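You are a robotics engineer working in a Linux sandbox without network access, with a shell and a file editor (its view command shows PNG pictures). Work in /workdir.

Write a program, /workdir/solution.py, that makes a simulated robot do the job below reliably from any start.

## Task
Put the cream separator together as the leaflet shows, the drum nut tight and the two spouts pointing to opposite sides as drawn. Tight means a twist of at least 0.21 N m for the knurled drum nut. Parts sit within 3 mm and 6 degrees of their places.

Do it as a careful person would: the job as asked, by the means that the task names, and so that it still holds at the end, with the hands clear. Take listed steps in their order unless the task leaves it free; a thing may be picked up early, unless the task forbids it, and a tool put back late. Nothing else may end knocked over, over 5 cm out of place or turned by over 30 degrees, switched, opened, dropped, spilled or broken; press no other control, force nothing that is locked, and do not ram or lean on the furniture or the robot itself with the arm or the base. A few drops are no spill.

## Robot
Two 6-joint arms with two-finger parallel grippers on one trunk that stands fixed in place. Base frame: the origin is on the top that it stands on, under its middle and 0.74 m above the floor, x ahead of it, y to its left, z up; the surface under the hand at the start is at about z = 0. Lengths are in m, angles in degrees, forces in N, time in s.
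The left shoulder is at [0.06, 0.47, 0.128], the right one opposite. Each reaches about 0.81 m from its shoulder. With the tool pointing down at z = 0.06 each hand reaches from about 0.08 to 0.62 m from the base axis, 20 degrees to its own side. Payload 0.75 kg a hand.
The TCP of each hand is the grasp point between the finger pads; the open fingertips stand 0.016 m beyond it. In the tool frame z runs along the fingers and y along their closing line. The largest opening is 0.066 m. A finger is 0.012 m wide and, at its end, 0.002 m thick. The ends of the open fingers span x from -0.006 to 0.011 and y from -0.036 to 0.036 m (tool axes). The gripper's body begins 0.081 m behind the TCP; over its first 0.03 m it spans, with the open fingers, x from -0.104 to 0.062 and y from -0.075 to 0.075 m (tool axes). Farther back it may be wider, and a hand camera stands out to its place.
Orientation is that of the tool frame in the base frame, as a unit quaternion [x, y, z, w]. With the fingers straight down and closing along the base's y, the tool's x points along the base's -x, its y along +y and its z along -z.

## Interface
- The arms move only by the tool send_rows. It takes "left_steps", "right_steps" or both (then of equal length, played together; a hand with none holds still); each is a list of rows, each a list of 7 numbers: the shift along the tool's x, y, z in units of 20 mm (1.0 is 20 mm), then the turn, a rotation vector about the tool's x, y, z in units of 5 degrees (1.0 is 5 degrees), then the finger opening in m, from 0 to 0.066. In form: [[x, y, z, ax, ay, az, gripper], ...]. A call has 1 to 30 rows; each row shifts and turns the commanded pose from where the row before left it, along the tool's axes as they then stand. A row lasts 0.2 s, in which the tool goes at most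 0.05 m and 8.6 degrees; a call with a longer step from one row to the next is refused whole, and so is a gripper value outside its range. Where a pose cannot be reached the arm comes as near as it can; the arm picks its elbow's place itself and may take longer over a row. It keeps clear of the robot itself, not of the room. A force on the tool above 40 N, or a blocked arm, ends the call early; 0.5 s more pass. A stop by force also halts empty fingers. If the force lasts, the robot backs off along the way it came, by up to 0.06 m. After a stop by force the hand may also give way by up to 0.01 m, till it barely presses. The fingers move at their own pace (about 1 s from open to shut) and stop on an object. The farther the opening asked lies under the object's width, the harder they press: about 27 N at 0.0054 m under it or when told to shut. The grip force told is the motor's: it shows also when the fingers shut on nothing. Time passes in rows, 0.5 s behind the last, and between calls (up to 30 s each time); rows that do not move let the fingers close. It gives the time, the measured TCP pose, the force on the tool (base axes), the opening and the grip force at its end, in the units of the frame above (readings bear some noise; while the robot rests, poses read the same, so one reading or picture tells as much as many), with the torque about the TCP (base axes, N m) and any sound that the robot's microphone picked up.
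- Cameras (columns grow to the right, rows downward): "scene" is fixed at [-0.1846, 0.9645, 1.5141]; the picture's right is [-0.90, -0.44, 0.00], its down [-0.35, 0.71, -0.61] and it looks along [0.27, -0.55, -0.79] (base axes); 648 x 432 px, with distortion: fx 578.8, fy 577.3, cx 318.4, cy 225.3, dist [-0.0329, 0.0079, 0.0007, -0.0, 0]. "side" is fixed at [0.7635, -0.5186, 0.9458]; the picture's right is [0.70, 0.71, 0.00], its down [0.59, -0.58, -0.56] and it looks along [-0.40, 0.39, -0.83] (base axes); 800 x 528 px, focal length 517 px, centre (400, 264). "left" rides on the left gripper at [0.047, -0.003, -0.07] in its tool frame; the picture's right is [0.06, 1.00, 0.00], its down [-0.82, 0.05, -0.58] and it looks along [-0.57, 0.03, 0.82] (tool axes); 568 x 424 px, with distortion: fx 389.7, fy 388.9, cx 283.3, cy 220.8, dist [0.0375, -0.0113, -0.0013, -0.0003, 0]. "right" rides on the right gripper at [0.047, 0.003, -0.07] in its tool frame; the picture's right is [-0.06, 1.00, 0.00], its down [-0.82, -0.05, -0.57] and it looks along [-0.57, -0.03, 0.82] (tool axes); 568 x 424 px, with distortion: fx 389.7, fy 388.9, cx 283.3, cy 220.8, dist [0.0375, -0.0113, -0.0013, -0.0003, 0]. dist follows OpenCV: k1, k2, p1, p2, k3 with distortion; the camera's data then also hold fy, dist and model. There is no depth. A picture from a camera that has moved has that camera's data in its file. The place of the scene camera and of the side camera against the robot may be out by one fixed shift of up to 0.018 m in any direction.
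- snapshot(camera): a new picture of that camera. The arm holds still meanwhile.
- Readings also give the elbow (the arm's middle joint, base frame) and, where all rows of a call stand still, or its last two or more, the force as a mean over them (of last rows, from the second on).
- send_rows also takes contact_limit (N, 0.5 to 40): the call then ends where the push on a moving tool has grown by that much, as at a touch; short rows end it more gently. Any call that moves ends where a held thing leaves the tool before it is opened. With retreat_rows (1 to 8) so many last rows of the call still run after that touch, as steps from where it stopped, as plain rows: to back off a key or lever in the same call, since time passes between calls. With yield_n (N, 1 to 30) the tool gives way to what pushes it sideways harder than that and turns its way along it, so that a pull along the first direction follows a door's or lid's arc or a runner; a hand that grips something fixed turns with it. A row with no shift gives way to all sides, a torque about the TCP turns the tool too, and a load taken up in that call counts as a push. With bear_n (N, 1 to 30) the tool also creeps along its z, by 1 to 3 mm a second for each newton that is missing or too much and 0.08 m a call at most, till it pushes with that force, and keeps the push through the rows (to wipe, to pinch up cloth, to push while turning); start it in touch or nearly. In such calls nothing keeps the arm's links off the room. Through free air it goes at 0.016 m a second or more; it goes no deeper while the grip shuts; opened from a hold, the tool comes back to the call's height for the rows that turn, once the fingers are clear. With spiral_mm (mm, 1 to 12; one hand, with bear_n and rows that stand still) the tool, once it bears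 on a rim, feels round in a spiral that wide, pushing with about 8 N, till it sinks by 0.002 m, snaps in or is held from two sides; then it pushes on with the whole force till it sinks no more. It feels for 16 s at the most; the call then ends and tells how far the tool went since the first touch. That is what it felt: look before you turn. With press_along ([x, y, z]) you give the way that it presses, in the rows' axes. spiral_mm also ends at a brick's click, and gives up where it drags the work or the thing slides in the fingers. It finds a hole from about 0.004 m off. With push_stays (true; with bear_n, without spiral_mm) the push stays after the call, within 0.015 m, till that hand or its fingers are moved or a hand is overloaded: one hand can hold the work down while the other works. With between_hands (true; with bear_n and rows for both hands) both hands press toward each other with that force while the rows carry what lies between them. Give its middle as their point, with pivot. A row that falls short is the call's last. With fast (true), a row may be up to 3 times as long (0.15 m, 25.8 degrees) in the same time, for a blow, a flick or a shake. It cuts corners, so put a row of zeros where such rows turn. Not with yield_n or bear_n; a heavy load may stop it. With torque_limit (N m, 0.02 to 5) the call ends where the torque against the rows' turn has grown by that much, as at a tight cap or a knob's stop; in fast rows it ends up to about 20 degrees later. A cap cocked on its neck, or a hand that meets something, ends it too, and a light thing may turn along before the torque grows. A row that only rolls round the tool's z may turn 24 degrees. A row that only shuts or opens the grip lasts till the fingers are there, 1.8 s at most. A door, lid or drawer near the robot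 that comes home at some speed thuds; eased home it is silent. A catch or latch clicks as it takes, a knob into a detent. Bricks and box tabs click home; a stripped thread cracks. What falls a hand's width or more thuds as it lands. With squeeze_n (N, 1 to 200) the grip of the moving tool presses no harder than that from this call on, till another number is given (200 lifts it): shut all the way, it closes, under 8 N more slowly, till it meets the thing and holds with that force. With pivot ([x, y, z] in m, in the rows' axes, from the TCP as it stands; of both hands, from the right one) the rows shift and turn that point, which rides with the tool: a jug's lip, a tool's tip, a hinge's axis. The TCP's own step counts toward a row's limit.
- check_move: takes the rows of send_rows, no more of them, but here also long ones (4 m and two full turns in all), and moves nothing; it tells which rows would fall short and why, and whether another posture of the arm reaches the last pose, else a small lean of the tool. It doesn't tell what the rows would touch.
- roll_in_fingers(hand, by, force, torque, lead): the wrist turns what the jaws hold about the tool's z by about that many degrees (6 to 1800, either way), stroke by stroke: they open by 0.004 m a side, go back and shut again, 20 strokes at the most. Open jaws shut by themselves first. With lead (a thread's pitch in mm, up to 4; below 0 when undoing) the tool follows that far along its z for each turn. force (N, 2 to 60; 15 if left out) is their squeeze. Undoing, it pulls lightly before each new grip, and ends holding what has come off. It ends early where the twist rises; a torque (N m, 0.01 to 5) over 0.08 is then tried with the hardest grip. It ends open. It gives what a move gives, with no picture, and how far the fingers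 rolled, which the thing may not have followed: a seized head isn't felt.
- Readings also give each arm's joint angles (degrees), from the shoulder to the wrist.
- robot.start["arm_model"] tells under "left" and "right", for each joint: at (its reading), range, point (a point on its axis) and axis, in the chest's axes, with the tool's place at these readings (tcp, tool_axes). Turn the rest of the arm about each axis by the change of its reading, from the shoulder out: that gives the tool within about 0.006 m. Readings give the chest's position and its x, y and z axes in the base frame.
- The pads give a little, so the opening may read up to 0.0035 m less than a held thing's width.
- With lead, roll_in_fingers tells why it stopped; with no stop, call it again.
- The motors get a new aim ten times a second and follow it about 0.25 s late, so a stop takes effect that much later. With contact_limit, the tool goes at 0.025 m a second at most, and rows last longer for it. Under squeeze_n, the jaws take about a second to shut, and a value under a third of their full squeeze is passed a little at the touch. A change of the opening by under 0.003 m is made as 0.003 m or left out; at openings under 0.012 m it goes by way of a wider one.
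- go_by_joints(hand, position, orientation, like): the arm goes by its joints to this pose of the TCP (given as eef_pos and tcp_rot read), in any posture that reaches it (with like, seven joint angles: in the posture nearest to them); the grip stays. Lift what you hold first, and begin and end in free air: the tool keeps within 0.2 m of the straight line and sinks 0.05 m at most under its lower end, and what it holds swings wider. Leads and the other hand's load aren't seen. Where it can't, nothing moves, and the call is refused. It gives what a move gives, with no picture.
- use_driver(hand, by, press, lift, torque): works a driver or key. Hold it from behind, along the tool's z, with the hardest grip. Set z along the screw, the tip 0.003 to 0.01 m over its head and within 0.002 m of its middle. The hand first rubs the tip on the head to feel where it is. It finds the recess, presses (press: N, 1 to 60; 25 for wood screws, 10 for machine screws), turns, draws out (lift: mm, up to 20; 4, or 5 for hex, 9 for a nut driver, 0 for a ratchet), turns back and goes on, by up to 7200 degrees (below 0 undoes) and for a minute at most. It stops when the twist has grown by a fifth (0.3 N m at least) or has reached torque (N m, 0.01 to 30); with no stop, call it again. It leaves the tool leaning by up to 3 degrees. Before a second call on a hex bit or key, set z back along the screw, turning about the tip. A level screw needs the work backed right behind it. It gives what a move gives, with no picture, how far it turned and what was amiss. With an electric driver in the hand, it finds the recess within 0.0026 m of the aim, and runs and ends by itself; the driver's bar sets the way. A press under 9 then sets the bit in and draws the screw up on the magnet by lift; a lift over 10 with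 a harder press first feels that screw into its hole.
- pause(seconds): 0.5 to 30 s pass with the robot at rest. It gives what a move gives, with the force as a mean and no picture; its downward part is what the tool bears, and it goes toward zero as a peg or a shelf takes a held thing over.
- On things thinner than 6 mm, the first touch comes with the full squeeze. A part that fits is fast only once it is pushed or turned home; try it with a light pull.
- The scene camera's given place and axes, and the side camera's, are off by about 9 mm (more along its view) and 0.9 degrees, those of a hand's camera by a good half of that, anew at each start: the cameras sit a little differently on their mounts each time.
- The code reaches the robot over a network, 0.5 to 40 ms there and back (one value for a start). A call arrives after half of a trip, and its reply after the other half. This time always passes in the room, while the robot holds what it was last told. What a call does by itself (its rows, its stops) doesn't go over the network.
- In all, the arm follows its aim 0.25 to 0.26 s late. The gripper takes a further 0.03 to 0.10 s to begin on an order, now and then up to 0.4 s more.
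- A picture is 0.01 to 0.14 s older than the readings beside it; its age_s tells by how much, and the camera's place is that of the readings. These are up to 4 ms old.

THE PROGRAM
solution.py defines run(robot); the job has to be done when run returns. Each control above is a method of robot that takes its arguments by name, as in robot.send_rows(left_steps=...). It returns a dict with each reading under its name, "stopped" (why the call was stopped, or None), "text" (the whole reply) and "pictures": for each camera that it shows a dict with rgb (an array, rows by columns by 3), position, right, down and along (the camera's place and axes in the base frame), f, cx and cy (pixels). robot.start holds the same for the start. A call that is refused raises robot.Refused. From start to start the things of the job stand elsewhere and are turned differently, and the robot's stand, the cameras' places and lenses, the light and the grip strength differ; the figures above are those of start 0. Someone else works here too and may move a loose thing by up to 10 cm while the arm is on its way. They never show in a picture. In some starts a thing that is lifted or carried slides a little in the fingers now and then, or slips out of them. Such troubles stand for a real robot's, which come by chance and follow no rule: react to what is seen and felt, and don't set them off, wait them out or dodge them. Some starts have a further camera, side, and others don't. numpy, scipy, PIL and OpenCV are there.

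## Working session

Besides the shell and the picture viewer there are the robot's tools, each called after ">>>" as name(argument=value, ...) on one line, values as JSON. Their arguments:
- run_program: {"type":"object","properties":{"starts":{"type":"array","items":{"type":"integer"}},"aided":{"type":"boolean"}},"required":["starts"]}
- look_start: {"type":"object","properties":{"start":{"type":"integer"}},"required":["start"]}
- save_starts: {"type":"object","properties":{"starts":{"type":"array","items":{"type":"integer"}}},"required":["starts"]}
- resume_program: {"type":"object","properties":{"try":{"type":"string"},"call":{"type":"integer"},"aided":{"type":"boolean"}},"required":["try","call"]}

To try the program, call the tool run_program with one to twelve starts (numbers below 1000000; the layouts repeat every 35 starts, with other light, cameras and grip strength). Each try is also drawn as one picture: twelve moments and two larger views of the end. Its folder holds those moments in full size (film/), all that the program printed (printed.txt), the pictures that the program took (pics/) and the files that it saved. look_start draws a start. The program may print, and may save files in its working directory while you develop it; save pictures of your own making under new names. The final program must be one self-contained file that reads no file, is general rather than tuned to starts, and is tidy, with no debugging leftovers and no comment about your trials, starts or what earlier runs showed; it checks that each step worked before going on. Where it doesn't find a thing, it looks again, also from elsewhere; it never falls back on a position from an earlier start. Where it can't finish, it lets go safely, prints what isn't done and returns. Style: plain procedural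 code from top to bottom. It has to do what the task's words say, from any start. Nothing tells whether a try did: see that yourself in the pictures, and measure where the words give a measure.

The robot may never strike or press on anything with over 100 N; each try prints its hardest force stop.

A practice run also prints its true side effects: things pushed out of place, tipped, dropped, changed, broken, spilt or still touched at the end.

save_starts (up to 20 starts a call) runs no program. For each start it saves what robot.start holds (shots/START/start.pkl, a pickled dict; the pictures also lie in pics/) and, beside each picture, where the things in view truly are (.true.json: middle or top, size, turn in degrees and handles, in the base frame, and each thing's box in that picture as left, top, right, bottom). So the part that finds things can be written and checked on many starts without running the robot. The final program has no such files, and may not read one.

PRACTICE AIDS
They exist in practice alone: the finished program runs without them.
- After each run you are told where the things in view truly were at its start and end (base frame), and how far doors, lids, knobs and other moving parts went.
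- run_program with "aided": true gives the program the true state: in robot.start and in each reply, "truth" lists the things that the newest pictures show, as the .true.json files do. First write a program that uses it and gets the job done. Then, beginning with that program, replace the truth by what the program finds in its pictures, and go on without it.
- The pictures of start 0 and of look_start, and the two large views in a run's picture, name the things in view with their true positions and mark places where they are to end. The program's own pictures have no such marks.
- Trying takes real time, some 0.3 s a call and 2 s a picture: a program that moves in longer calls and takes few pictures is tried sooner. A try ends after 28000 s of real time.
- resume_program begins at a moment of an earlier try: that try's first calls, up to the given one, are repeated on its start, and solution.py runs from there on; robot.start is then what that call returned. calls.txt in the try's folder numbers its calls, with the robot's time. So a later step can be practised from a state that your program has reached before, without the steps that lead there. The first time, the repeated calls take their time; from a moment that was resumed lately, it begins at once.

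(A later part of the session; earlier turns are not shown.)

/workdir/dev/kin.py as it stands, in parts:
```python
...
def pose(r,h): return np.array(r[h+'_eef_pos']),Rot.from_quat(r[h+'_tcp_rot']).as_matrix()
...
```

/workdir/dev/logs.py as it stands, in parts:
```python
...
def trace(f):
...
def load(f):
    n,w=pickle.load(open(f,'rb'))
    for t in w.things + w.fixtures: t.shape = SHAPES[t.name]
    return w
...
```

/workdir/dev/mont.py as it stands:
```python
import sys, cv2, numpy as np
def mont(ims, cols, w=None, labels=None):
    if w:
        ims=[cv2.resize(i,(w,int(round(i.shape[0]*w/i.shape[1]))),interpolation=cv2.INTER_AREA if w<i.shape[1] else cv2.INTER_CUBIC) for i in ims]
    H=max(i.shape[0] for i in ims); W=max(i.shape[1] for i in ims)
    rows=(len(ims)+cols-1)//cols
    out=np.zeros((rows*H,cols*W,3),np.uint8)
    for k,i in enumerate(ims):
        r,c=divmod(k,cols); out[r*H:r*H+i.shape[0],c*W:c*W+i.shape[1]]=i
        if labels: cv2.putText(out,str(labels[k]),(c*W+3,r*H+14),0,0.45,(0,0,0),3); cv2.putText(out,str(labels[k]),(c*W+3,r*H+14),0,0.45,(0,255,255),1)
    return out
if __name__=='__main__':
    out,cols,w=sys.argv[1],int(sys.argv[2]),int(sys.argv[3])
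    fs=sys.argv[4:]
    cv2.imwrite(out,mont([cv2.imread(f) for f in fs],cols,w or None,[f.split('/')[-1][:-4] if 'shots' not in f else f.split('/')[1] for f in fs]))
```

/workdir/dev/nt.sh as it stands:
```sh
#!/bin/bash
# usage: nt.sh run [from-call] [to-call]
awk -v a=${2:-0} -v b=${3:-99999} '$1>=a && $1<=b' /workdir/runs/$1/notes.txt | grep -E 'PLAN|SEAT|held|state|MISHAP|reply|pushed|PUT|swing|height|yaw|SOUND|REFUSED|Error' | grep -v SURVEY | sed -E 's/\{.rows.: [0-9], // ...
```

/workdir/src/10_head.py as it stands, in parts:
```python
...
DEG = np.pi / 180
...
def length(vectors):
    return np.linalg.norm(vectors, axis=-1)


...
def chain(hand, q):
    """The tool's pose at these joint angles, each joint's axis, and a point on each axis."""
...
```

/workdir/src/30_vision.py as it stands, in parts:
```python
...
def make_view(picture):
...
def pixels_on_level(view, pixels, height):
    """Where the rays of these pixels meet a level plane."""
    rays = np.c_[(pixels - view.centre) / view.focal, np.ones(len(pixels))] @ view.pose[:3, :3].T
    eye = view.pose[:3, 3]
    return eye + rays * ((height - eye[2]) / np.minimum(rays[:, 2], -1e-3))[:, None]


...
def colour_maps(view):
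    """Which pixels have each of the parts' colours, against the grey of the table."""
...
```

View /workdir/dev/v/m.png

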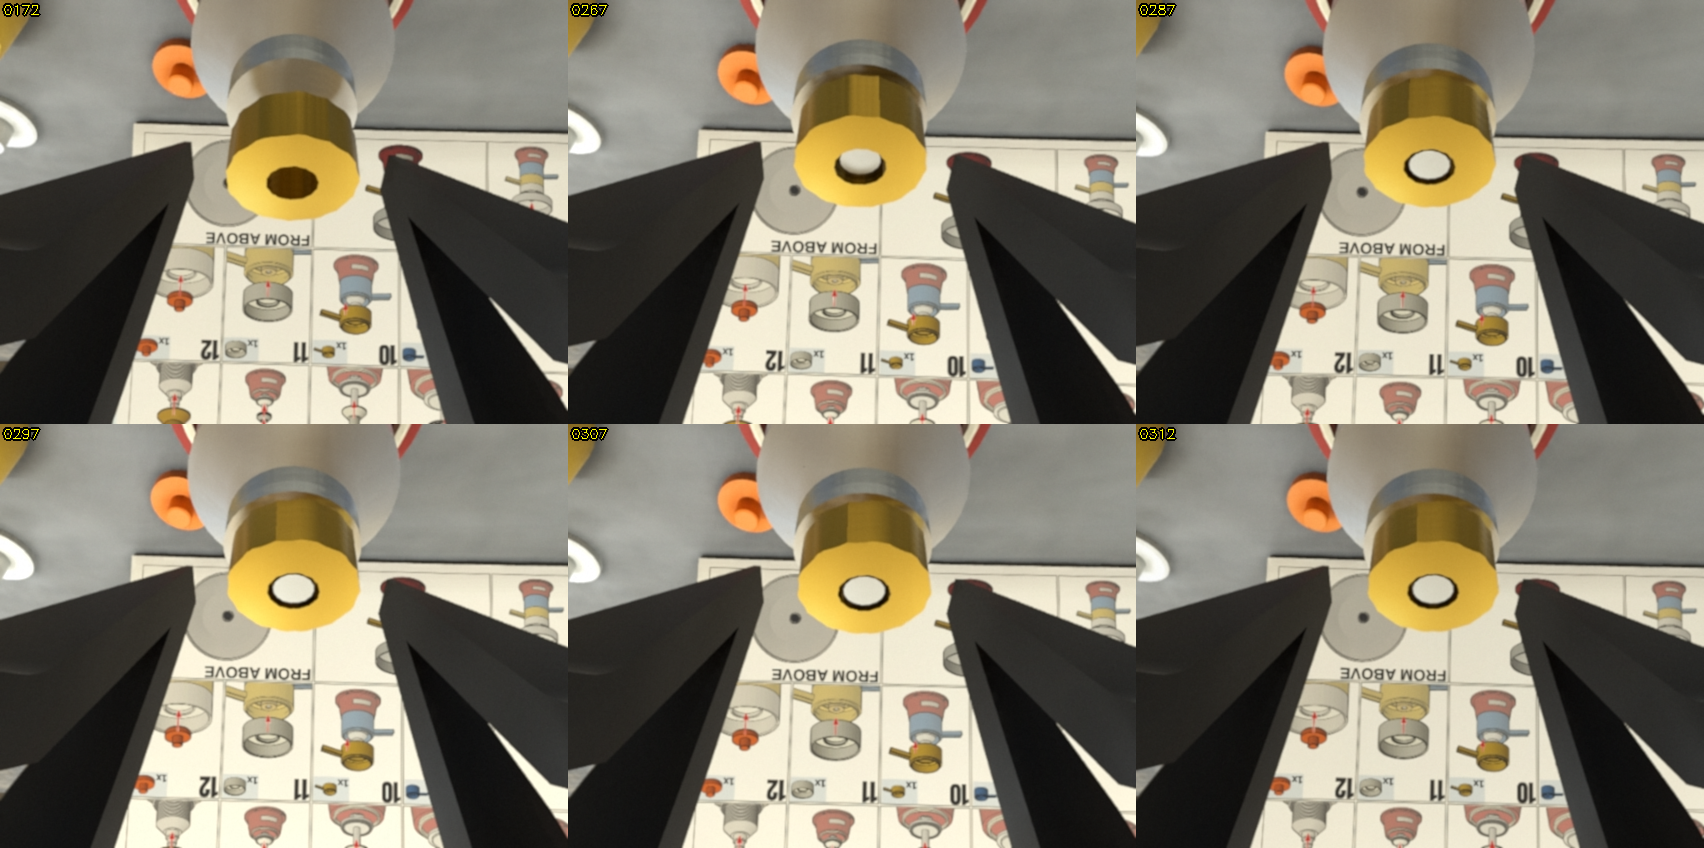

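```bash
cd /workdir && cat dev/quant.py | head -40; dev/nt.sh 020_start19 | sed -n '/PLAN nut/,$p' | tail -22; python - <<'E'
import sys; sys.path.insert(0,'dev')
from logs import *
L=pickle.load(open('runs/020_start19/log.pkl','rb'))
for l in L[-48:-18]:
    r=l['r']; a=l['args']
    print(l['n'],l['name'],{k:(len(v) if 'steps' in k else v) for k,v in a.items()}, r and r.get('text','').split('t: ')[0][:200])
E
```

```text
import sys; sys.path.insert(0,'/workdir/dev')
from logs import *
from scipy.ndimage import uniform_filter1d
def build(dec,nmax=1000):
  D=[]
  for f in range(3):
    L=pickle.load(open(f'runs/007_start{f}/log.pkl','rb'))
    for h in HANDS:
      arm=make_arm(h); c=chain(h,L[2]['qc'][h])[0]; S=[]
      for k,(a,b) in enumerate(zip(L[2:nmax],L[3:])):
        if b['kind']!='move': continue
        n=b['n']
        for i in range(n):
            d=invert(chain(h,a['qc'][h]+(b['qc'][h]-a['qc'][h])*i/n)[0])@chain(h,a['qc'][h]+(b['qc'][h]-a['qc'][h])*(i+1)/n)[0]
            r=np.r_[d[:3,3]/20,Rotation.from_matrix(d[:3,:3]).as_rotvec()/5/DEG].round(dec); c=c@frame(r[:3]*20,turn(r[3:]*5*DEG))
        q0,q1=read_joints(a['r'],h),read_joints(b['r'],h); qc=unchain(h,c)
        if qc is None: continue
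        lo,hi=trailing(arm,q1); dq=q1-q0
        e=q1+np.where(dq>0,hi,lo)-qc; _,ax,pt=chain(h,qc); J=np.vstack([np.cross(ax,c[:3,3]-pt).T,ax.T])
        e=np.where(abs(dq)>.15*DEG,e,0)
        if (abs(dq)>.15*DEG).sum()>=4: S.append(dict(c=c,qc=qc,e=e,ce=J@e,f=f,h=h))
      D+=S
  return D
def per(name,x,Ys,qs):
    Yn=(Ys-Ys.mean(0))/Ys.std(0)
    P=np.abs(np.exp(2j*np.pi*x[None]/qs[:,None])@Yn)/len(x)
    i,j=np.unravel_index(P.argmax(),P.shape); return (P.max().round(2),name,round(qs[i],5),j)
if __name__=='__main__':
 for dec,nmax in((9,1000),(3,1000),(2,1000),(9,35)):
  D=build(dec,nmax); CE=np.array([d['ce'] for d in D]); E=np.array([d['e'] for d in D]); print(dec,len(D),CE.std(0)*[1,1,1,57,57,57],uniform_filter1d(CE,15,0).std(0)*[1,1,1,57,57,57])
  C=np.array([d['c'] for d in D]); R=Rotation.from_matrix(C[:,:3,:3]); o=[]
  for k in range(3): o.append(per(f'p{k}',C[:,k,3],CE,1/np.arange(.15,4,.0005)))
  for i in range(3):
    for j in range(3): o.append(per(f'R{i}{j}',C[:,i,j],CE,1/np.arange(20,600,.2)))
  for k in range(4): o.append(per(f'q{k}',R.as_quat(canonical=True)[:,k],CE,1/np.arange(20,1100,.2)))
  for seq in('xyz','zyx','ZYZ'):
    for k in range(3): o.append(per(seq+str(k),R.as_euler(seq,degrees=True)[:,k],CE,1/np.arange(.3,11,.002)))
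  print([(float(a),b,float(c),int(d)) for a,b,c,d in sorted(o)[-5:]])
140 248 PLAN nut [322. 116. 0.] ('right', 'tilt', 28, 'pick', 60, 'place', 52, 'cost', 4.7)
152 271 reply send_rows stopped in row 7 (right hand): the held thing left the tool; the commanded pose is now the measured one
152 271 MISHAP stopped in row 7 (right hand): the held thing left the tool; the commanded pose is now the measured one
157 278 PLAN nut [377. 64. 0.] ('left', 'tilt', 35, 'pick', -15, 'place', -54, 'cost', 9.9)
170 302 held left q 0.8 share 0.7 change [-1.1 0.2 -1.0] [-0.1 -0.0 0.1] fit-hold [-0.1 0.1 0.2] lean [-0.0 -0.4] w 31.3
176 314 state lower 6.9 [-0.0 -1.0 10.4] yaw -39.1 lean [-0.0 0.3] F [1.4, -3.2, 5.6]
177 317 swing -50 twist -0.0 F [-10.7, 9.4, -6.4] M [0.02, -0.17, 0.1] w 31.3 lag [0.0 0. 0.2] [0.4 0.2 0.9]
179 323 swing 100 twist 0.0 F [-6.0, 11.6, -4.4] M [-0.1, -0.11, -0.1] w 48.4 lag [-0.7 -0.5 0.1] [0.6 -0.2 8.5]
180 323 height 10.1 -> 10.8 [-0.6 0.1 164.8] lean [0.3 0.1]
182 329 swing -100 twist -0.0 F [-10.1, 7.3, -0.2] M [-0.15, -0.05, 0.1] w 30.4 lag [-0.5 0.0 0.2] [-0.5 -1.3 7.1]
184 336 swing 100 twist -0.0 F [-4.4, 13.0, -2.8] M [-0.16, -0.04, -0.1] w 48.4 lag [-0.5 -0.4 0.1] [2. -0.1 8.4]
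185 336 height 10.3 -> 10.4 [-0.6 0.1 164.4] lean [0.1 0.1]
186 339 reply send_rows stopped in row 1 (left hand): the held thing left the tool; the commanded pose is now the measured one
186 339 MISHAP stopped in row 1 (left hand): the held thing left the tool; the commanded pose is now the measured one
206 369 MISHAP the nut is not found
159 send_rows {'left_steps': 16} 
160 snapshot {'camera': 'left'} taken
161 send_rows {'left_steps': 9} 
162 snapshot {'camera': 'left'} taken
163 send_rows {'left_steps': 5} 
164 snapshot {'camera': 'left'} taken
165 send_rows {'left_steps': 6} 
166 send_rows {'left_steps': 8} 
167 send_rows {'left_steps': 1, 'squeeze_n': 14} 
168 send_rows {'left_steps': 7} 
169 send_rows {'left_steps': 13} 
170 snapshot {'camera': 'left'} taken
171 send_rows {'left_steps': 9} 
172 send_rows {'left_steps': 8} 
173 send_rows {'left_steps': 8} 
174 send_rows {'left_steps': 8} 
175 send_rows {'left_steps': 8} 
176 send_rows {'left_steps': 4} 
177 send_rows {'left_steps': 10} 
178 send_rows {'left_steps': 1, 'squeeze_n': 200} 
179 send_rows {'left_steps': 20} 
180 snapshot {'camera': 'left'} taken
181 send_rows {'left_steps': 1, 'squeeze_n': 14} 
182 send_rows {'left_steps': 17} 
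183 send_rows {'left_steps': 1, 'squeeze_n': 200} 
184 send_rows {'left_steps': 20} 
185 snapshot {'camera': 'left'} taken
186 send_rows {'left_steps': 1, 'squeeze_n': 14} 
187 send_rows {'left_steps': 1, 'squeeze_n': 200} 
188 send_rows {'left_steps': 6} 
```

```bash
cd /workdir && python - <<'E'
import sys; sys.path.insert(0,'dev')
from logs import *
T=trace('runs/020_start19')
for t in T:
    if 168<=t['n']<=188 and t['h']=='left':
        a=t['aims'][-1]; A=np.array([x for x in t['aims'] if x is not None])/DEG
        print(t['n'],len(t['aims']),'aim',a/DEG,'gap',(a-t['q'])/DEG,(chain('left',a)[0]-chain('left',t['q'])[0])[:3,3],'min',A.min(0).round(),'max',A.max(0).round(), t['r']['t'])
print()
T=trace('runs/020_start11')
for t in T:
    if 136<=t['n']<=246 and t['h']=='right' and (t['n']-136)%25<5:
        a=t['aims'][-1]
        print(t['n'],len(t['aims']),'aim',a/DEG,'gap',(a-t['q'])/DEG,(chain('right',a)[0]-chain('right',t['q'])[0])[:3,3],t['r']['t'])
E
```

```text
168 7 aim [-62.64  21.3   99.49  43.96  39.18 -79.66] gap [-0.   -2.81 -0.44  1.06  0.27 -0.77] [ 4.6  -4.22 28.6 ] min [-63.  21.  99.  44.  36. -85.] max [-63.  24. 101.  48.  39. -80.] 298.7
169 13 aim [-54.92  25.1   63.48   2.21  55.87  -3.49] gap [-0.14 -0.92 -0.32  0.6  -0.37 -0.59] [ 0.59 -0.35 12.7 ] min [-62.   6.  63.   2.  40. -74.] max [-55.  25.  99.  41.  56.  -3.] 302.0
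171 9 aim [-54.99  25.06  67.79   2.07  51.74  -3.65] gap [ 0.08 -1.16  0.44  0.08 -0.7   0.17] [ 0.39  1.09 10.3 ] min [-56.  23.  65.   2.  52.  -5.] max [-55.  25.  68.   4.  55.  -4.] 304.6
172 8 aim [-54.95  24.86  67.96   1.86  51.64  -3.38] gap [ 0.09 -1.38  0.66  0.16 -1.08  0.21] [ 0.73  1.17 11.79] min [-56.  23.  66.   2.  52.  -5.] max [-55.  25.  68.   4.  54.  -3.] 306.7
173 8 aim [-54.93  24.64  68.15   1.8   51.4   -3.22] gap [-0.03 -1.53  0.4   0.58 -0.83 -0.34] [ 0.65  1.18 14.66] min [-56.  23.  66.   2.  51.  -5.] max [-55.  25.  68.   4.  54.  -3.] 308.9
174 8 aim [-54.98  22.91  68.12   1.98  51.41  -3.42] gap [ 0.05 -3.2   0.42  0.29 -0.71 -0.13] [-0.92  3.49 31.72] min [-56.  23.  66.   2.  51.  -5.] max [-55.  25.  68.   4.  54.  -3.] 311.0
175 8 aim [-54.96  22.76  68.11   1.92  51.47  -3.41] gap [ 0.09 -3.08  0.47  0.13 -0.87 -0.03] [-0.73  3.22 30.29] min [-56.  23.  66.   2.  51.  -5.] max [-55.  25.  68.   4.  54.  -3.] 313.1
176 4 aim [-54.94  24.58  69.26   1.81  50.18  -3.36] gap [ 0.09 -1.27  0.44  0.34 -0.53 -0.03] [ 0.81  2.09 11.19] min [-55.  24.  68.   2.  50.  -3.] max [-55.  25.  69.   2.  51.  -3.] 314.4
177 10 aim [-45.03  37.73  45.76 -28.68  77.84  58.73] gap [ 0.05 -1.43 -0.14 -0.19 -0.28  0.25] [-0.13  0.17 16.18] min [-54.  25.  46. -29.  51.   1.] max [-45.  38.  68.  -0.  78.  59.] 316.9
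178 1 aim [-45.03  37.73  45.76 -28.68  77.84  58.73] gap [ 0.05 -1.43 -0.15 -0.19 -0.26  0.27] [-0.17  0.19 16.16] min [-45.  38.  46. -29.  78.  59.] max [-45.  38.  46. -29.  78.  59.] 318.7
179 20 aim [-65.23  37.78  45.18  33.29  78.11 -65.58] gap [-0.24 -1.05  0.33  0.79 -0.37 -0.76] [-0.58  0.38 10.55] min [-65.  23.  45. -28.  50. -66.] max [-46.  38.  69.  33.  78.  56.] 323.2
181 1 aim [-65.23  37.78  45.18  33.29  78.11 -65.58] gap [-0.25 -1.37  0.96  0.9  -0.83 -0.69] [-0.62  0.62 10.67] min [-65.  38.  45.  33.  78. -66.] max [-65.  38.  45.  33.  78. -66.] 325.1
182 17 aim [-45.02  37.67  45.55 -28.93  77.81  59.31] gap [ 0.1  -1.36  0.75  0.16 -0.72  0.65] [0.8  1.77 9.79] min [-65.  23.  46. -29.  50. -63.] max [-45.  38.  69.  32.  78.  59.] 329.0
183 1 aim [-45.02  37.67  45.55 -28.93  77.81  59.31] gap [ 0.11 -1.38  0.81  0.16 -0.75  0.66] [0.78 1.89 9.68] min [-45.  38.  46. -29.  78.  59.] max [-45.  38.  46. -29.  78.  59.] 331.2
184 20 aim [-65.23  37.82  45.06  33.26  78.22 -65.51] gap [-0.4  -1.46  1.13  0.97 -0.82 -1.22] [-1.95  0.28 10.64] min [-65.  23.  45. -28.  50. -66.] max [-46.  38.  69.  33.  78.  56.] 335.7
186 1 aim [-65.23  37.82  45.06  33.26  78.22 -65.51] gap [ 0.02 -1.47  1.43  0.05 -0.93 -0.7 ] [-0.81  1.76  7.24] min [-65.  38.  45.  33.  78. -66.] max [-65.  38.  45.  33.  78. -66.] 338.8
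187 1 aim [-65.23  37.82  45.06  33.26  78.22 -65.51] gap [ 0.03 -1.48  1.45  0.25 -0.98 -0.7 ] [-0.21  1.96  7.62] min [-65.  38.  45.  33.  78. -66.] max [-65.  38.  45.  33.  78. -66.] 340.1
188 6 aim [-65.34  37.15  39.91  33.23  81.53 -63.5 ] gap [-0.05 -2.11  0.56  0.09 -0.35 -0.41] [-1.86  3.09 18.74] min [-65.  36.  40.  33.  78. -65.] max [-65.  37.  44.  34.  82. -64.] 341.9

136 4 aim [51.6  22.46 67.26 -0.94 63.05 -0.67] gap [ 0.18 -2.86  0.33 -0.12 -0.5   0.25] [-2.82 -1.27 26.59] 246.6
137 10 aim [ 59.91  34.73  49.79 -25.31  83.49  58.92] gap [ 0.17 -0.55 -0.48 -0.4   0.13  0.32] [-0.13  0.58  8.74] 249.1
138 1 aim [ 59.91  34.73  49.79 -25.31  83.49  58.92] gap [ 0.01 -0.75 -0.34 -0.1   0.05 -0.33] [ 0.15 -0.16  9.45] 250.0
139 25 aim [ 43.1   35.06  48.82  23.27  84.21 -59.78] gap [-0.13 -0.38 -0.81  0.15  0.18 -0.13] [1.49 0.31 8.53] 255.5
161 1 aim [ 43.15  35.08  49.01  23.27  84.05 -59.81] gap [-0.11 -0.05 -1.52  0.18  0.55  0.1 ] [1.93 1.25 9.31] 305.1
162 17 aim [ 60.14  35.08  49.37 -25.46  83.81  59.21] gap [ 0.11 -0.23 -1.01 -0.17  0.21 -0.21] [0.5  1.84 8.31] 309.0
163 1 aim [ 60.14  35.08  49.37 -25.46  83.81  59.21] gap [ 0.01 -0.26 -0.94 -0.07  0.19 -0.3 ] [0.89 1.32 8.09] 309.9
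164 25 aim [ 43.17  35.07  49.14  23.27  83.91 -59.86] gap [-0.18  0.14 -1.51  0.44  0.75 -0.18] [1.5  1.04 7.68] 315.5
186 1 aim [ 43.19  35.09  49.43  23.28  83.66 -59.99] gap [-0.2   0.11 -1.63  0.67  0.6  -0.41] [1.74 2.08 9.03] 365.4
187 17 aim [ 60.16  35.01  49.99 -25.52  83.33  59.42] gap [ 0.04 -0.06 -1.24 -0.1   0.27 -0.48] [1.22 2.07 7.89] 369.3
188 1 aim [ 60.16  35.01  49.99 -25.52  83.33  59.42] gap [-0.02 -0.24 -1.04  0.1  -0.12 -0.47] [1.33 2.64 8.38] 370.2
189 25 aim [ 43.17  35.08  49.62  23.29  83.48 -60.1 ] gap [-0.24  0.41 -2.13  0.64  0.94 -0.15] [2.44 2.13 8.81] 375.7
211 1 aim [ 43.2   35.07  49.94  23.3   83.17 -60.18] gap [-0.17  0.69 -2.92  0.59  1.42 -0.1 ] [ 2.65  3.17 10.37] 424.9
212 17 aim [ 60.2   34.96  50.44 -25.58  82.95  59.64] gap [-0.05  0.13 -1.9  -0.09  0.5  -0.69] [2.51 2.65 9.71] 428.8
213 1 aim [ 60.2   34.96  50.44 -25.58  82.95  59.64] gap [-0.03 -0.02 -1.8   0.13  0.21 -0.77] [ 1.96  3.69 10.41] 429.8
214 25 aim [ 43.2   35.06  50.    23.29  83.12 -60.2 ] gap [-0.22  1.07 -3.63  0.64  1.62 -0.24] [ 4.18  4.16 10.78] 435.3
236 1 aim [ 43.18  35.04  50.49  23.32  82.71 -60.41] gap [-0.06  1.15 -4.03  0.62  1.8   0.28] [ 3.48  5.68 12.21] 485.1
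237 17 aim [ 60.21  34.93  51.04 -25.66  82.43  59.88] gap [-0.26  0.66 -3.22  0.05  1.16 -1.04] [ 4.92  3.35 11.7 ] 489.0
238 1 aim [ 60.21  34.93  51.04 -25.66  82.43  59.88] gap [-0.24  0.36 -2.97  0.26  0.71 -1.15] [ 4.4   4.37 13.1 ] 490.1
239 25 aim [ 43.2   35.05  50.58  23.3   82.6  -60.42] gap [-0.24  1.58 -4.85  0.59  2.25  0.17] [ 5.78  5.44 12.63] 495.6
```

```bash
cd /workdir && echo == 12; head -30 runs/020_start12/notes.txt | cut -c1-200; echo == 14; dev/nt.sh 020_start14 | sed -n '/PLAN seal/,$p' | head -40; python dev/mont.py dev/v/m.png 3 568 $(ls runs/020_start12/ov/*.jpg | head -9)
```

```text
== 12
32 57 MISHAP the left hand does not find the base
32 57 Traceback (most recent call last):
  File "solution.py", line 2004, in run
    try: globals().get('experiment', _run)(robot)
         ~~~~~~~~~~~~~~~~~~~~~~~~~~~~~~~~~^^^^^^^
  File "solution.py", line 1862, in run
    survey(w)
    ~~~~~~^^^
  File "solution.py", line 1922, in g
    r = f(*a, **k)
  File "solution.py", line 1318, in survey
    find_base(w, arm)
    ~~~~~~~~~^^^^^^^^
  File "solution.py", line 1307, in find_base
    raise Mishap(f"the {arm.hand} hand does not find the base")
<run_path>.Mishap: the left hand does not find the base

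32 57 CHECKPOINT end cpu 6 22:29:11 MB 140
== 14
100 176 PLAN seal [274. -61. 16.] ('left', 'tilt', 49, 'pick', -24, 'place', -47, 'cost', 12.3)
114 202 held left q 0.8 share 0.6 change [-1.8 -0.1 -0.1] [-2.8 -0.0 2.8] fit-hold [0.5 -0.2 -0.1] lean [-2.9 -3.0] w 2.6
119 215 state lower 1.9 [-0.2 -1.1 3.4] yaw -47.3 lean [-0.0 0.0] F [0.6, -2.9, 5.0]
123 220 SEAT seal 0.8 88 [0.7 -2.2 89.9] lean [1.4 -3.1] mate [-0.0 -0.0]
130 240 pushed
130 240 MISHAP there is no clear way
130 240 PLAN seal [409. -67. 88.] None
130 240 MISHAP the seal is out of reach
130 240 PLAN seal [409. -67. 88.] None
130 240 MISHAP the seal is out of reach
130 240 PLAN seal [409. -67. 88.] None
130 240 MISHAP the seal is out of reach
```

View /workdir/dev/v/m.png

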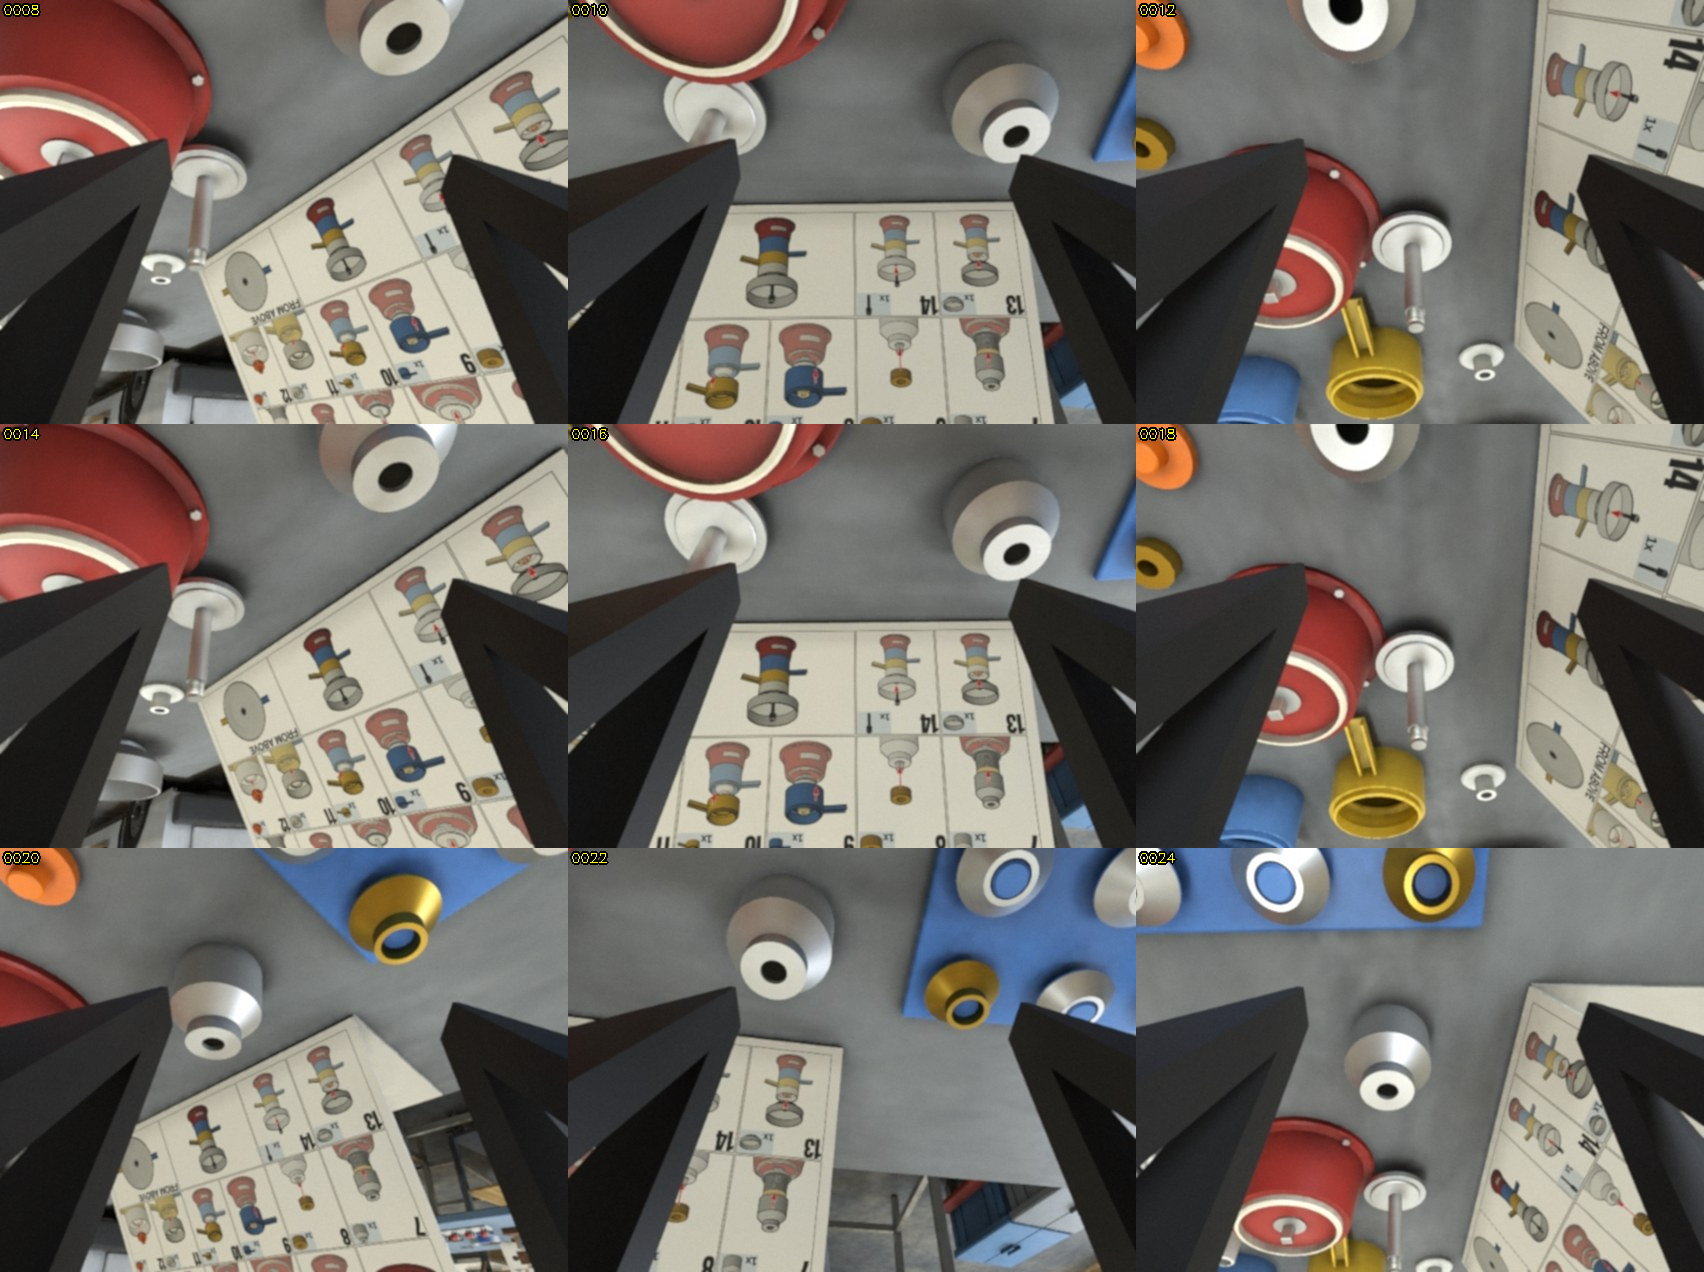

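```bash
cd /workdir && ls shots/12 shots/12/pics 2>/dev/null; cat > dev/t8.py <<'E'
import sys; sys.path.insert(0,'dev')
from logs import *
ims=[]
for k in range(35):
    S=pickle.load(open(f'shots/{k}/start.pkl','rb'))
    o=[]
    for cam in ('scene','side'):
        if cam not in S['pictures']: continue
        view=make_view(S['pictures'][cam])
        red=cv2.morphologyEx(colour_maps(view)['red'].astype(np.uint8),cv2.MORPH_CLOSE,np.ones((3,3)))
        n,lab,st,c=cv2.connectedComponentsWithStats(red)
        P=pixels_on_level(view,c[1:],35); area=st[1:,4]*(length(P-view.pose[:3,3])/view.focal[0])**2
        ok=(P[:,0]>150)&(P[:,0]<600)&(abs(P[:,1])<300)
        i=np.argsort(-area*ok)[:2]
        o.append(f"{cam} {view.pose[:3,3].round()} "+' '.join(f'{P[j,:2].round()} a{area[j]*ok[j]:.0f}' for j in i))
    print(k,' | '.join(o))
E
python dev/t8.py
```

```text
shots/12:
pics
start.pkl

shots/12/pics:
000_left.json
000_left.png
000_left.true.json
000_right.json
000_right.png
000_right.true.json
000_scene.json
000_scene.png
000_scene.true.json
000_side.json
000_side.png
000_side.true.json
0 scene [-185.  964. 1514.] [412. -37.] a497 [359.  -8.] a491 | side [ 764. -519.  946.] [427. -66.] a8255 [389. -11.] a3777
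1 scene [ 854. -617.  802.] [423. -86.] a8877 [371. -22.] a3345 | side [ -593. -1051.  1280.] [357. -69.] a2831 [ 536. -107.] a7
2 scene [ -39. -491.  972.] [411.   2.] a5199 [440.  74.] a3368 | side [846. 621. 680.] [438.  65.] a8641 [388.  -6.] a2901
3 scene [ -12.  754. 1216.] [386.  78.] a4082 [447.  31.] a3689 | side [-391. -836. 1510.] [416.   5.] a2628 [341.  67.] a2146
4 scene [ -316. -1100.  1500.] [ 386. -103.] a7925 [565. -97.] a23 | side [ -64. -676.  935.] [ 419. -128.] a3123 [434. -49.] a2754
5 scene [ 976. -533.  830.] [433. -87.] a8325 [374. -40.] a3411 | side [ -358. -1307.  1350.] [ 388. -122.] a8324 [431. -45.] a2833
6 scene [ 999.  445. 1150.] [436. -42.] a7657 [392. -86.] a3714 | side [  27. -698.  835.] [ 410. -101.] a6664 [442. -21.] a3176
7 scene [695. 597. 814.] [418.  -4.] a7933 [384. -75.] a3109 | side [-145.  471.  870.] [375. -37.] a7306 [427. -85.] a3437
8 scene [ 840. -721.  749.] [ 428. -104.] a7909 [384. -29.] a2736 | side [ -312. -1338.  1255.] [ 379. -101.] a8289 [419. -17.] a2305
9 scene [  577. -1124.   944.] [ 398. -112.] a8252 [383. -23.] a2528 | side [150. 641. 740.] [388. -33.] a5330 [410. -54.] a600
10 scene [1237. -773.  962.] [445. -97.] a12071 [ 550. -142.] a5 | side [-641. 1383. 1480.] [377. -71.] a2599 [ 463. -132.] a1789
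11 scene [634. 695. 714.] [408. -16.] a9253 [ 380. -105.] a3114 | side [-375. -865. 1585.] [416. -69.] a7884 [598. -63.] a99
12 scene [ 839. -536.  924.] [347. -93.] a7346 [300. -40.] a3644 | side [ -413. -1079.  1474.] [257. -73.] a1571 [ 339. -121.] a925
13 scene [1196.  375. 1044.] [429. -26.] a12098 | side [ -640. -1215.  1293.] [385. -20.] a2441 [457. -86.] a1599
14 scene [ 978. -583. 1242.] [435. -63.] a7898 [387. -18.] a3679 | side [ -322. -1012.  1554.] [432. -59.] a6454 [445.  41.] a8
15 scene [ -495. -1085.  1310.] [ 427. -130.] a1972 [1673. -109.] a0 | side [749. 469. 814.] [431. -39.] a8667 [ 392. -102.] a3626
16 scene [ -592. -1243.  1218.] [ 425. -111.] a1554 [336. -81.] a1046 | side [ 887. -593.  811.] [448. -97.] a6746 [393. -50.] a3248
17 scene [-130. -430.  928.] [397.  27.] a12026 [553. 123.] a166 | side [ -983. -1279.  1438.] [412.  13.] a10954 [562. 104.] a107
18 scene [1028.    5.  838.] [445. -75.] a8846 [374. -84.] a3903 | side [ -453. -1162.  1334.] [ 411. -118.] a3671 [460. -48.] a229
19 scene [-394. -817. 1129.] [405.   5.] a135 [449. -18.] a68 | side [909. 284. 878.] [439.  -7.] a8372 [384. -41.] a3804
20 scene [   1. -482. 1002.] [378.  15.] a7235 [423.  70.] a4100 | side [-450.  975. 1438.] [422.  25.] a11021 [2511.   44.] a0
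21 scene [-138. 1042. 1335.] [350. -14.] a827 [423. -52.] a172 | side [144. 445. 930.] [ 433. -115.] a1873 [356. -71.] a692
22 scene [-380. -651. 1191.] [318. -49.] a10859 [527. -90.] a111 | side [-198.  408.  926.] [332.   1.] a8242 [387. -45.] a3844
23 scene [ 803. -632.  903.] [404. -84.] a12447 [596. 332.] a0 | side [ -181. -1277.  1432.] [ 420. -101.] a12250 [594. -61.] a192
24 scene [ 940. -526.  748.] [458. -60.] a8799 [400.  -3.] a3172 | side [-534. 1172. 1166.] [404. -40.] a6430 [3150. -901.] a0
25 scene [958. 467. 765.] [440.  39.] a8873 [378. -11.] a3329 | side [  14. 1103.  962.] [393.  60.] a8669 [443. -14.] a1075
26 scene [ -59. -550.  927.] [340. -37.] a11071 [538. -34.] a96 | side [-346. -930. 1506.] [364. -35.] a11984 [567. -30.] a101
27 scene [778. 423. 904.] [430. -21.] a7880 [390. -74.] a3405 | side [ 147. -860.  663.] [ 390. -101.] a5741 [435.   2.] a1360
28 scene [820. 632. 715.] [421. -18.] a8468 [377. -96.] a2733 | side [   63. -1017.   718.] [ 385. -122.] a8052 [419. -26.] a2027
29 scene [-217.  423.  780.] [387. -35.] a8316 [455. -90.] a3098 | side [804. 391. 888.] [443. -46.] a8464 [400. -97.] a3814
30 scene [ -67.  851. 1005.] [370. -26.] a3070 [425. -29.] a450 | side [ 922. -652.  793.] [437. -91.] a7921 [378. -36.] a3258
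31 scene [  -2. -652.  904.] [433.  16.] a12845 [839. 471.] a0 | side [ -230. -1132.  1433.] [406.  39.] a12314 [288.  32.] a7
32 scene [-113.  307.  958.] [370. -55.] a11704 [569. -66.] a124 | side [747. 345. 941.] [432. -42.] a8039 [392. -88.] a3824
33 scene [-267. -775. 1308.] [336. -58.] a11353 [533. -55.] a116 | side [-219.  664. 1307.] [340.  21.] a8170 [377. -31.] a3649
34 scene [-191.  442.  872.] [275. -63.] a7670 [ 327. -119.] a3514 | side [766. 314. 874.] [338. -59.] a8653 [ 287. -102.] a3959
```

```bash
cd /workdir && for s in 22 24 26 23; do echo == $s; dev/nt.sh 020_start$s | cut -c1-150 | tail -32; ls runs/020_start$s/ck | tr '\n' ' '; done
```

```text
== 22
68 128 MISHAP the cream spout is not where it was
70 131 PLAN cream spout [396. -142. 0.] ('right', 'tilt', 7, 'pick', 14, 'place', 16, 'cost', 0.6)
72 133 yaw cream spout True -92.2 -> -92.36
79 143 held right q 0.5 share 0.2 change [2.2 0.4 -0.2] [-0.6 0.9 -1.1] fit-hold [0.0 0.0 -0.2] lean [0.9 -0.2] w 6.5
83 153 state lower 6.2 [0.4 -0.6 3.4] yaw -90.1 lean [-0.1 0.0] F [8.4, 12.1, 4.5]
84 154 state lower 4.9 [0.6 -0.1 0.5] yaw -90.0 lean [-0.3 -0.1] F [4.1, 5.3, -1.1]
88 159 SEAT cream spout 0.8 125 [0.6 0.6 125.7] lean [-0.0 -0.0] mate [0.6 0.7]
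88 159 yaw cream spout True -90.0 -> -88.48
88 159 PLAN chamber [330. -450. 0.] ('right', 'tilt', 14, 'pick', 15, 'place', 76, 'cost', 1.1)
98 178 held right q 0.7 share 0.4 change [1.1 1.1 0.0] [-0.6 -0.1 1.0] fit-hold [-0.3 -0.2 0.4] lean [1.1 -0.8] w 2.2
103 191 state lower 7.5 [0.7 0.4 3.9] yaw 61.2 lean [-0.2 -0.1] F [8.1, 12.5, 4.8]
104 192 state lower 5.4 [0.4 -0.0 0.4] yaw 61.4 lean [-0.2 -0.1] F [5.5, 9.0, 3.3]
108 197 SEAT chamber 0.6 171 [0.8 -0.3 172.1] lean [-0.0 0.0] mate [0.6 0.6]
108 197 PLAN float [270. 57. 0.] ('right', 'tilt', 14, 'pick', 15, 'place', 56, 'cost', 3.1)
121 223 held right q 0.6 share 0.6 change [-0.8 0.4 -0.8] [-0.0 -0.7 -0.] fit-hold [-0.1 -0.1 0.3] lean [-0.4 -0.6] w 14.9
123 228 state lower 8.7 [-0.5 -0.1 2.5] yaw 41.1 lean [0.1 0.0] F [8.9, 12.8, 5.1]
124 229 state lower 4.1 [-0.8 0.2 0.9] yaw 41.2 lean [-0.1 -0.2] F [9.7, 11.0, 5.8]
128 233 SEAT float 0.8 183 [-0.1 0.0 184.2] lean [-0.5 -1.0] mate [0.9 -0.1]
128 233 PLAN bowl [521. -446. 0.] ('right', 'tilt', 14, 'pick', 15, 'place', 106, 'cost', 0.9)
140 257 held right q 0.8 share 0.2 change [6.7 1.8 1.0] [-0.6 0.5 3.6] fit-hold [-0.1 -0.2 0.2] lean [2.1 1.8] w 1.5
142 259 held right q 0.9 share 0.2 change [0.1 0.0 -0.3] [0.1 -0.0 0.1] fit-hold [-0.1 -0.2 0.2] lean [-0.4 -0.1] w 1.5
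149 275 state lower 7.3 [0.1 0.6 2.4] yaw 91.4 lean [-0.0 -0.0] F [8.3, 11.6, 4.6]
150 276 state lower 4.0 [-0.2 0.7 0.4] yaw 91.5 lean [-0.2 -0.2] F [8.6, 11.0, 4.9]
154 282 SEAT bowl 0.7 203 [0.7 -0. 203.0] lean [-0.0 -0.0] mate [1.0 -0.1]
154 282 PLAN tap [480. -5. 0.] ('left', 'tilt', 49, 'pick', -105, 'place', -59, 'cost', 10.2)
164 301 MISHAP there is no clear way
165 304 MISHAP there is no clear way
166 306 MISHAP there is no clear way
170 314 state press 'bear_n': 2} [118.1 15.5 -214.5] yaw -0.0 lean [0.5 -0.2] F [-0.7, 1.9, 4.6]
172 317 PUT BACK
172 317 PLAN tap [480. -5. 0.] ('left', 'tilt', 49, 'pick', -105, 'place', -59, 'cost', 10.3)
182 331 MISHAP there is no clear way
0039_survey.pkl 0049_hold0.pkl 0058_entry0.pkl 0064_done1.pkl 0068_mishap.pkl 0077_hold1.pkl 0082_entry1.pkl 0088_done2.pkl 0096_hold2.pkl 0102_entry2.pkl 0108_done3.pkl 0118_hold3.pkl 0122_entry3.pkl 0128_done4.pkl == 24
47 88 yaw seal True 0.0 -> -169.06
47 88 PLAN skim spout [334. -190. 0.] ('right', 'tilt', 7, 'pick', -22, 'place', 122, 'cost', 1.3)
51 98 yaw skim spout True -53.9 -> -53.5
59 114 held right q 0.4 share 0.2 change [2.2 0.2 -0.9] [0.7 1.2 0.8] fit-hold [-0.0 -0.3 0.5] lean [-1.0 0.5] w 5.5
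61 119 state lower 5.6 [-0.2 -0.2 4.8] yaw 90.0 lean [-0.2 0.0] F [8.4, 11.3, 3.5]
62 120 state lower 6.3 [-0.3 -0.1 0.5] yaw 90.0 lean [-0.3 -0.0] F [8.6, 11.3, 2.0]
66 125 SEAT skim spout 0.8 65 [-0.5 -0.2 65.6] lean [0.0 -0.2] mate [0. 0.]
66 125 yaw skim spout True 89.7 -> 88.73
66 125 PLAN cream spout [535. -352. 0.] ('right', 'tilt', 14, 'pick', 16, 'place', 12, 'cost', 1.2)
68 130 yaw cream spout True -86.4 -> -86.28
75 141 held NOT SEEN right
75 141 MISHAP the cream spout is not seen in the hand
77 144 held right q 0.5 share 0.2 change [-1.3 1.8 -2.0] [-2.9 -1.2 0.4] fit-hold [0.0 0.0 -0.0] lean [-0.1 -2.5] w 5.5
79 147 held right q 0.4 share 0.2 change [-0.1 -0. -0.0] [0.1 -0.2 -0.0] fit-hold [-0.0 -0.0 0.1] lean [-0.2 0.0] w 5.5
81 152 held left q 0.8 share 1.0 change [0.9 -0.2 -0.1] [0.2 0.8 -0.3] fit-hold [-1.6 0.8 0.3] lean [0.4 0.4] w 5.5
86 165 state lower 7.8 [-0.4 0.5 2.0] yaw -90.3 lean [-0.1 0.0] F [10.8, 13.0, 4.0]
87 166 state lower 3.6 [-0.6 0.3 0.6] yaw -90.3 lean [-0.2 -0.0] F [9.5, 10.9, 4.1]
91 171 SEAT cream spout 0.8 125 [-1.8 0.2 126.0] lean [-0.0 -0.1] mate [-0.4 -0.0]
91 171 yaw cream spout True -90.2 -> -90.04
91 171 PLAN chamber [176. -225. 0.] ('right', 'tilt', 21, 'pick', 75, 'place', 72, 'cost', 1.7)
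103 193 held right q 0.8 share 0.4 change [-2.7 0.1 -0.7] [0.7 0.0 -2.0] fit-hold [-0.0 0.0 0.0] lean [-1.3 0.0] w 2.9
107 204 state lower 8.3 [0.7 0.6 2.8] yaw -2.6 lean [-0.2 0.1] F [8.4, 11.5, 3.6]
108 206 state lower 4.3 [0.6 1.0 1.1] yaw -2.5 lean [-0.4 -0.0] F [7.0, 10.6, 6.3]
112 210 SEAT chamber 0.8 171 [-1.3 1. 171.7] lean [0.0 0.0] mate [-1.6 0.2]
112 210 PLAN float [555. -44. 0.] ('left', 'tilt', 49, 'pick', -75, 'place', -54, 'cost', 30.3)
124 233 MISHAP there is no clear way
125 235 MISHAP there is no clear way
126 237 MISHAP there is no clear way
130 245 state press 'bear_n': 2} [143.1 -27.3 -184.2] yaw -0.1 lean [-0.1 0.7] F [4.1, -1.6, 6.2]
132 248 PUT BACK
132 248 PLAN float [554. -42. 0.] ('left', 'tilt', 42, 'pick', -75, 'place', -54, 'cost', 26.4)
143 266 MISHAP there is no clear way
0047_survey.pkl 0057_hold0.pkl 0060_entry0.pkl 0066_done1.pkl 0073_hold1.pkl 0075_mishap.pkl 0085_entry1.pkl 0091_done2.pkl 0101_hold2.pkl 0106_entry2.pkl 0112_done3.pkl 0124_hold3.pkl == 26
47 96 yaw skim spout True -86.2 -> -86.01
55 110 held right q 0.5 share 0.1 change [-0.6 1.5 -2.1] [-1.9 -0.2 0.3] fit-hold [-0.2 -0.1 0.5] lean [-0.7 -1.6] w 5.3
58 118 state lower 7.2 [0.6 1.0 6.6] yaw 89.9 lean [-0.1 -0.2] F [6.6, 9.2, 0.9]
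59 119 state press 'bear_n': 2} [0.3 0.8 0.5] yaw 89.9 lean [-0.2 -0.2] F [5.1, 8.8, 1.0]
60 120 state lower 2.1 [0.0 1.1 0.0] yaw 90.3 lean [-0.1 -0.1] F [0.0, -1.0, 10.0]
65 126 SEAT skim spout 0.8 65 [0.1 0.9 65.5] lean [-0.1 -0.0] mate [0. 0.]
65 126 yaw skim spout True 90.2 -> 88.56
65 126 PLAN cream spout [358. -220. 0.] ('right', 'tilt', 7, 'pick', -1, 'place', 116, 'cost', 0.9)
67 129 yaw cream spout True 152.8 -> 152.38
74 141 held right q 0.5 share 0.2 change [-0.0 -0.0 -0.6] [0.9 0.5 -0.4] fit-hold [-0.0 -0.0 0.0] lean [-1.0 0.0] w 6.6
76 147 state lower 6.8 [0.5 0.0 3.6] yaw -90.0 lean [-0.1 -0.0] F [6.8, 9.5, 1.8]
77 149 state lower 5.2 [0.5 -1.4 0.5] yaw -89.8 lean [-0.5 0.0] F [0.1, -1.4, -4.0]
81 153 SEAT cream spout 0.7 125 [0.7 -0.4 126.] lean [-0.1 0.1] mate [0.2 0.8]
81 153 yaw cream spout True -89.7 -> -89.86
81 153 PLAN chamber [261. -377. 0.] ('right', 'tilt', 14, 'pick', 15, 'place', 26, 'cost', 1.1)
90 169 held right q 0.7 share 0.3 change [-2.8 0.2 -0.6] [-0.4 -0.0 2.1] fit-hold [0.0 0.0 -0.0] lean [0.4 -1.1] w 2.4
95 182 state lower 7.9 [-0.2 -0.2 0.6] yaw 11.3 lean [-0.0 0.0] F [7.1, 9.8, 3.4]
96 183 state lower 2.2 [-0.2 0.0 0.7] yaw 11.3 lean [-0.1 -0.1] F [6.3, 8.8, 4.4]
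100 188 SEAT chamber 0.6 171 [0.6 -0.4 171.5] lean [0.2 -0.0] mate [0.6 -0.3]
100 188 PLAN float [477. -20. 0.] ('right', 'tilt', 28, 'pick', 105, 'place', 56, 'cost', 4.5)
111 211 held right q 0.6 share 0.6 change [-0.7 0.0 -1.0] [0.1 -0.2 -0.0] fit-hold [-0.1 -0.1 0.2] lean [-0.2 0.0] w 14.7
114 217 state lower 8.8 [-0.1 -0.0 3.4] yaw -48.4 lean [-0.0 -0.0] F [5.7, 7.3, 2.7]
115 218 state lower 4.9 [-0.4 -0.4 -0.0] yaw -48.5 lean [-0.0 -0.1] F [5.3, 7.5, 4.0]
119 222 SEAT float 0.8 183 [2.0 -1.3 183.2] lean [-0.1 -0.2] mate [0.8 -0.4]
119 222 PLAN bowl [463. -434. 0.] ('right', 'tilt', 21, 'pick', 15, 'place', 86, 'cost', 1.2)
126 234 MISHAP the fingers did not get the bowl
128 237 PLAN bowl [463. -434. 0.] ('right', 'tilt', 21, 'pick', 15, 'place', 86, 'cost', 1.2)
134 246 MISHAP the fingers did not get the bowl
136 249 PLAN bowl [462. -434. 0.] ('right', 'tilt', 21, 'pick', 15, 'place', 86, 'cost', 1.2)
142 257 MISHAP the fingers did not get the bowl
144 260 PLAN bowl [461. -434. 0.] ('right', 'tilt', 21, 'pick', 15, 'place', 86, 'cost', 1.2)
153 275 MISHAP the fingers did not get the bowl
0043_survey.pkl 0052_hold0.pkl 0057_entry0.pkl 0065_done1.pkl 0072_hold1.pkl 0075_entry1.pkl 0081_done2.pkl 0088_hold2.pkl 0094_entry2.pkl 0100_done3.pkl 0109_hold3.pkl 0113_entry3.pkl == 23
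45 82 yaw base True 0.0 -> -0.35
45 82 yaw cream spout True 0.0 -> -84.68
45 82 yaw skim spout True 0.0 -> 149.17
45 82 yaw seal True 0.0 -> -167.82
45 82 PLAN skim spout [266. -274. 0.] ('right', 'tilt', 0, 'pick', 68, 'place', 9, 'cost', 0.5)
49 90 yaw skim spout True 149.1 -> 149.63
56 102 reply send_rows stopped in row 11 (right hand): the held thing left the tool; the commanded pose is now the measured one
56 102 MISHAP stopped in row 11 (right hand): the held thing left the tool; the commanded pose is now the measured one
75 132 MISHAP the skim spout is not found
0045_survey.pkl 0055_hold0.pkl 0056_mishap.pkl 0075_end.pkl 
```

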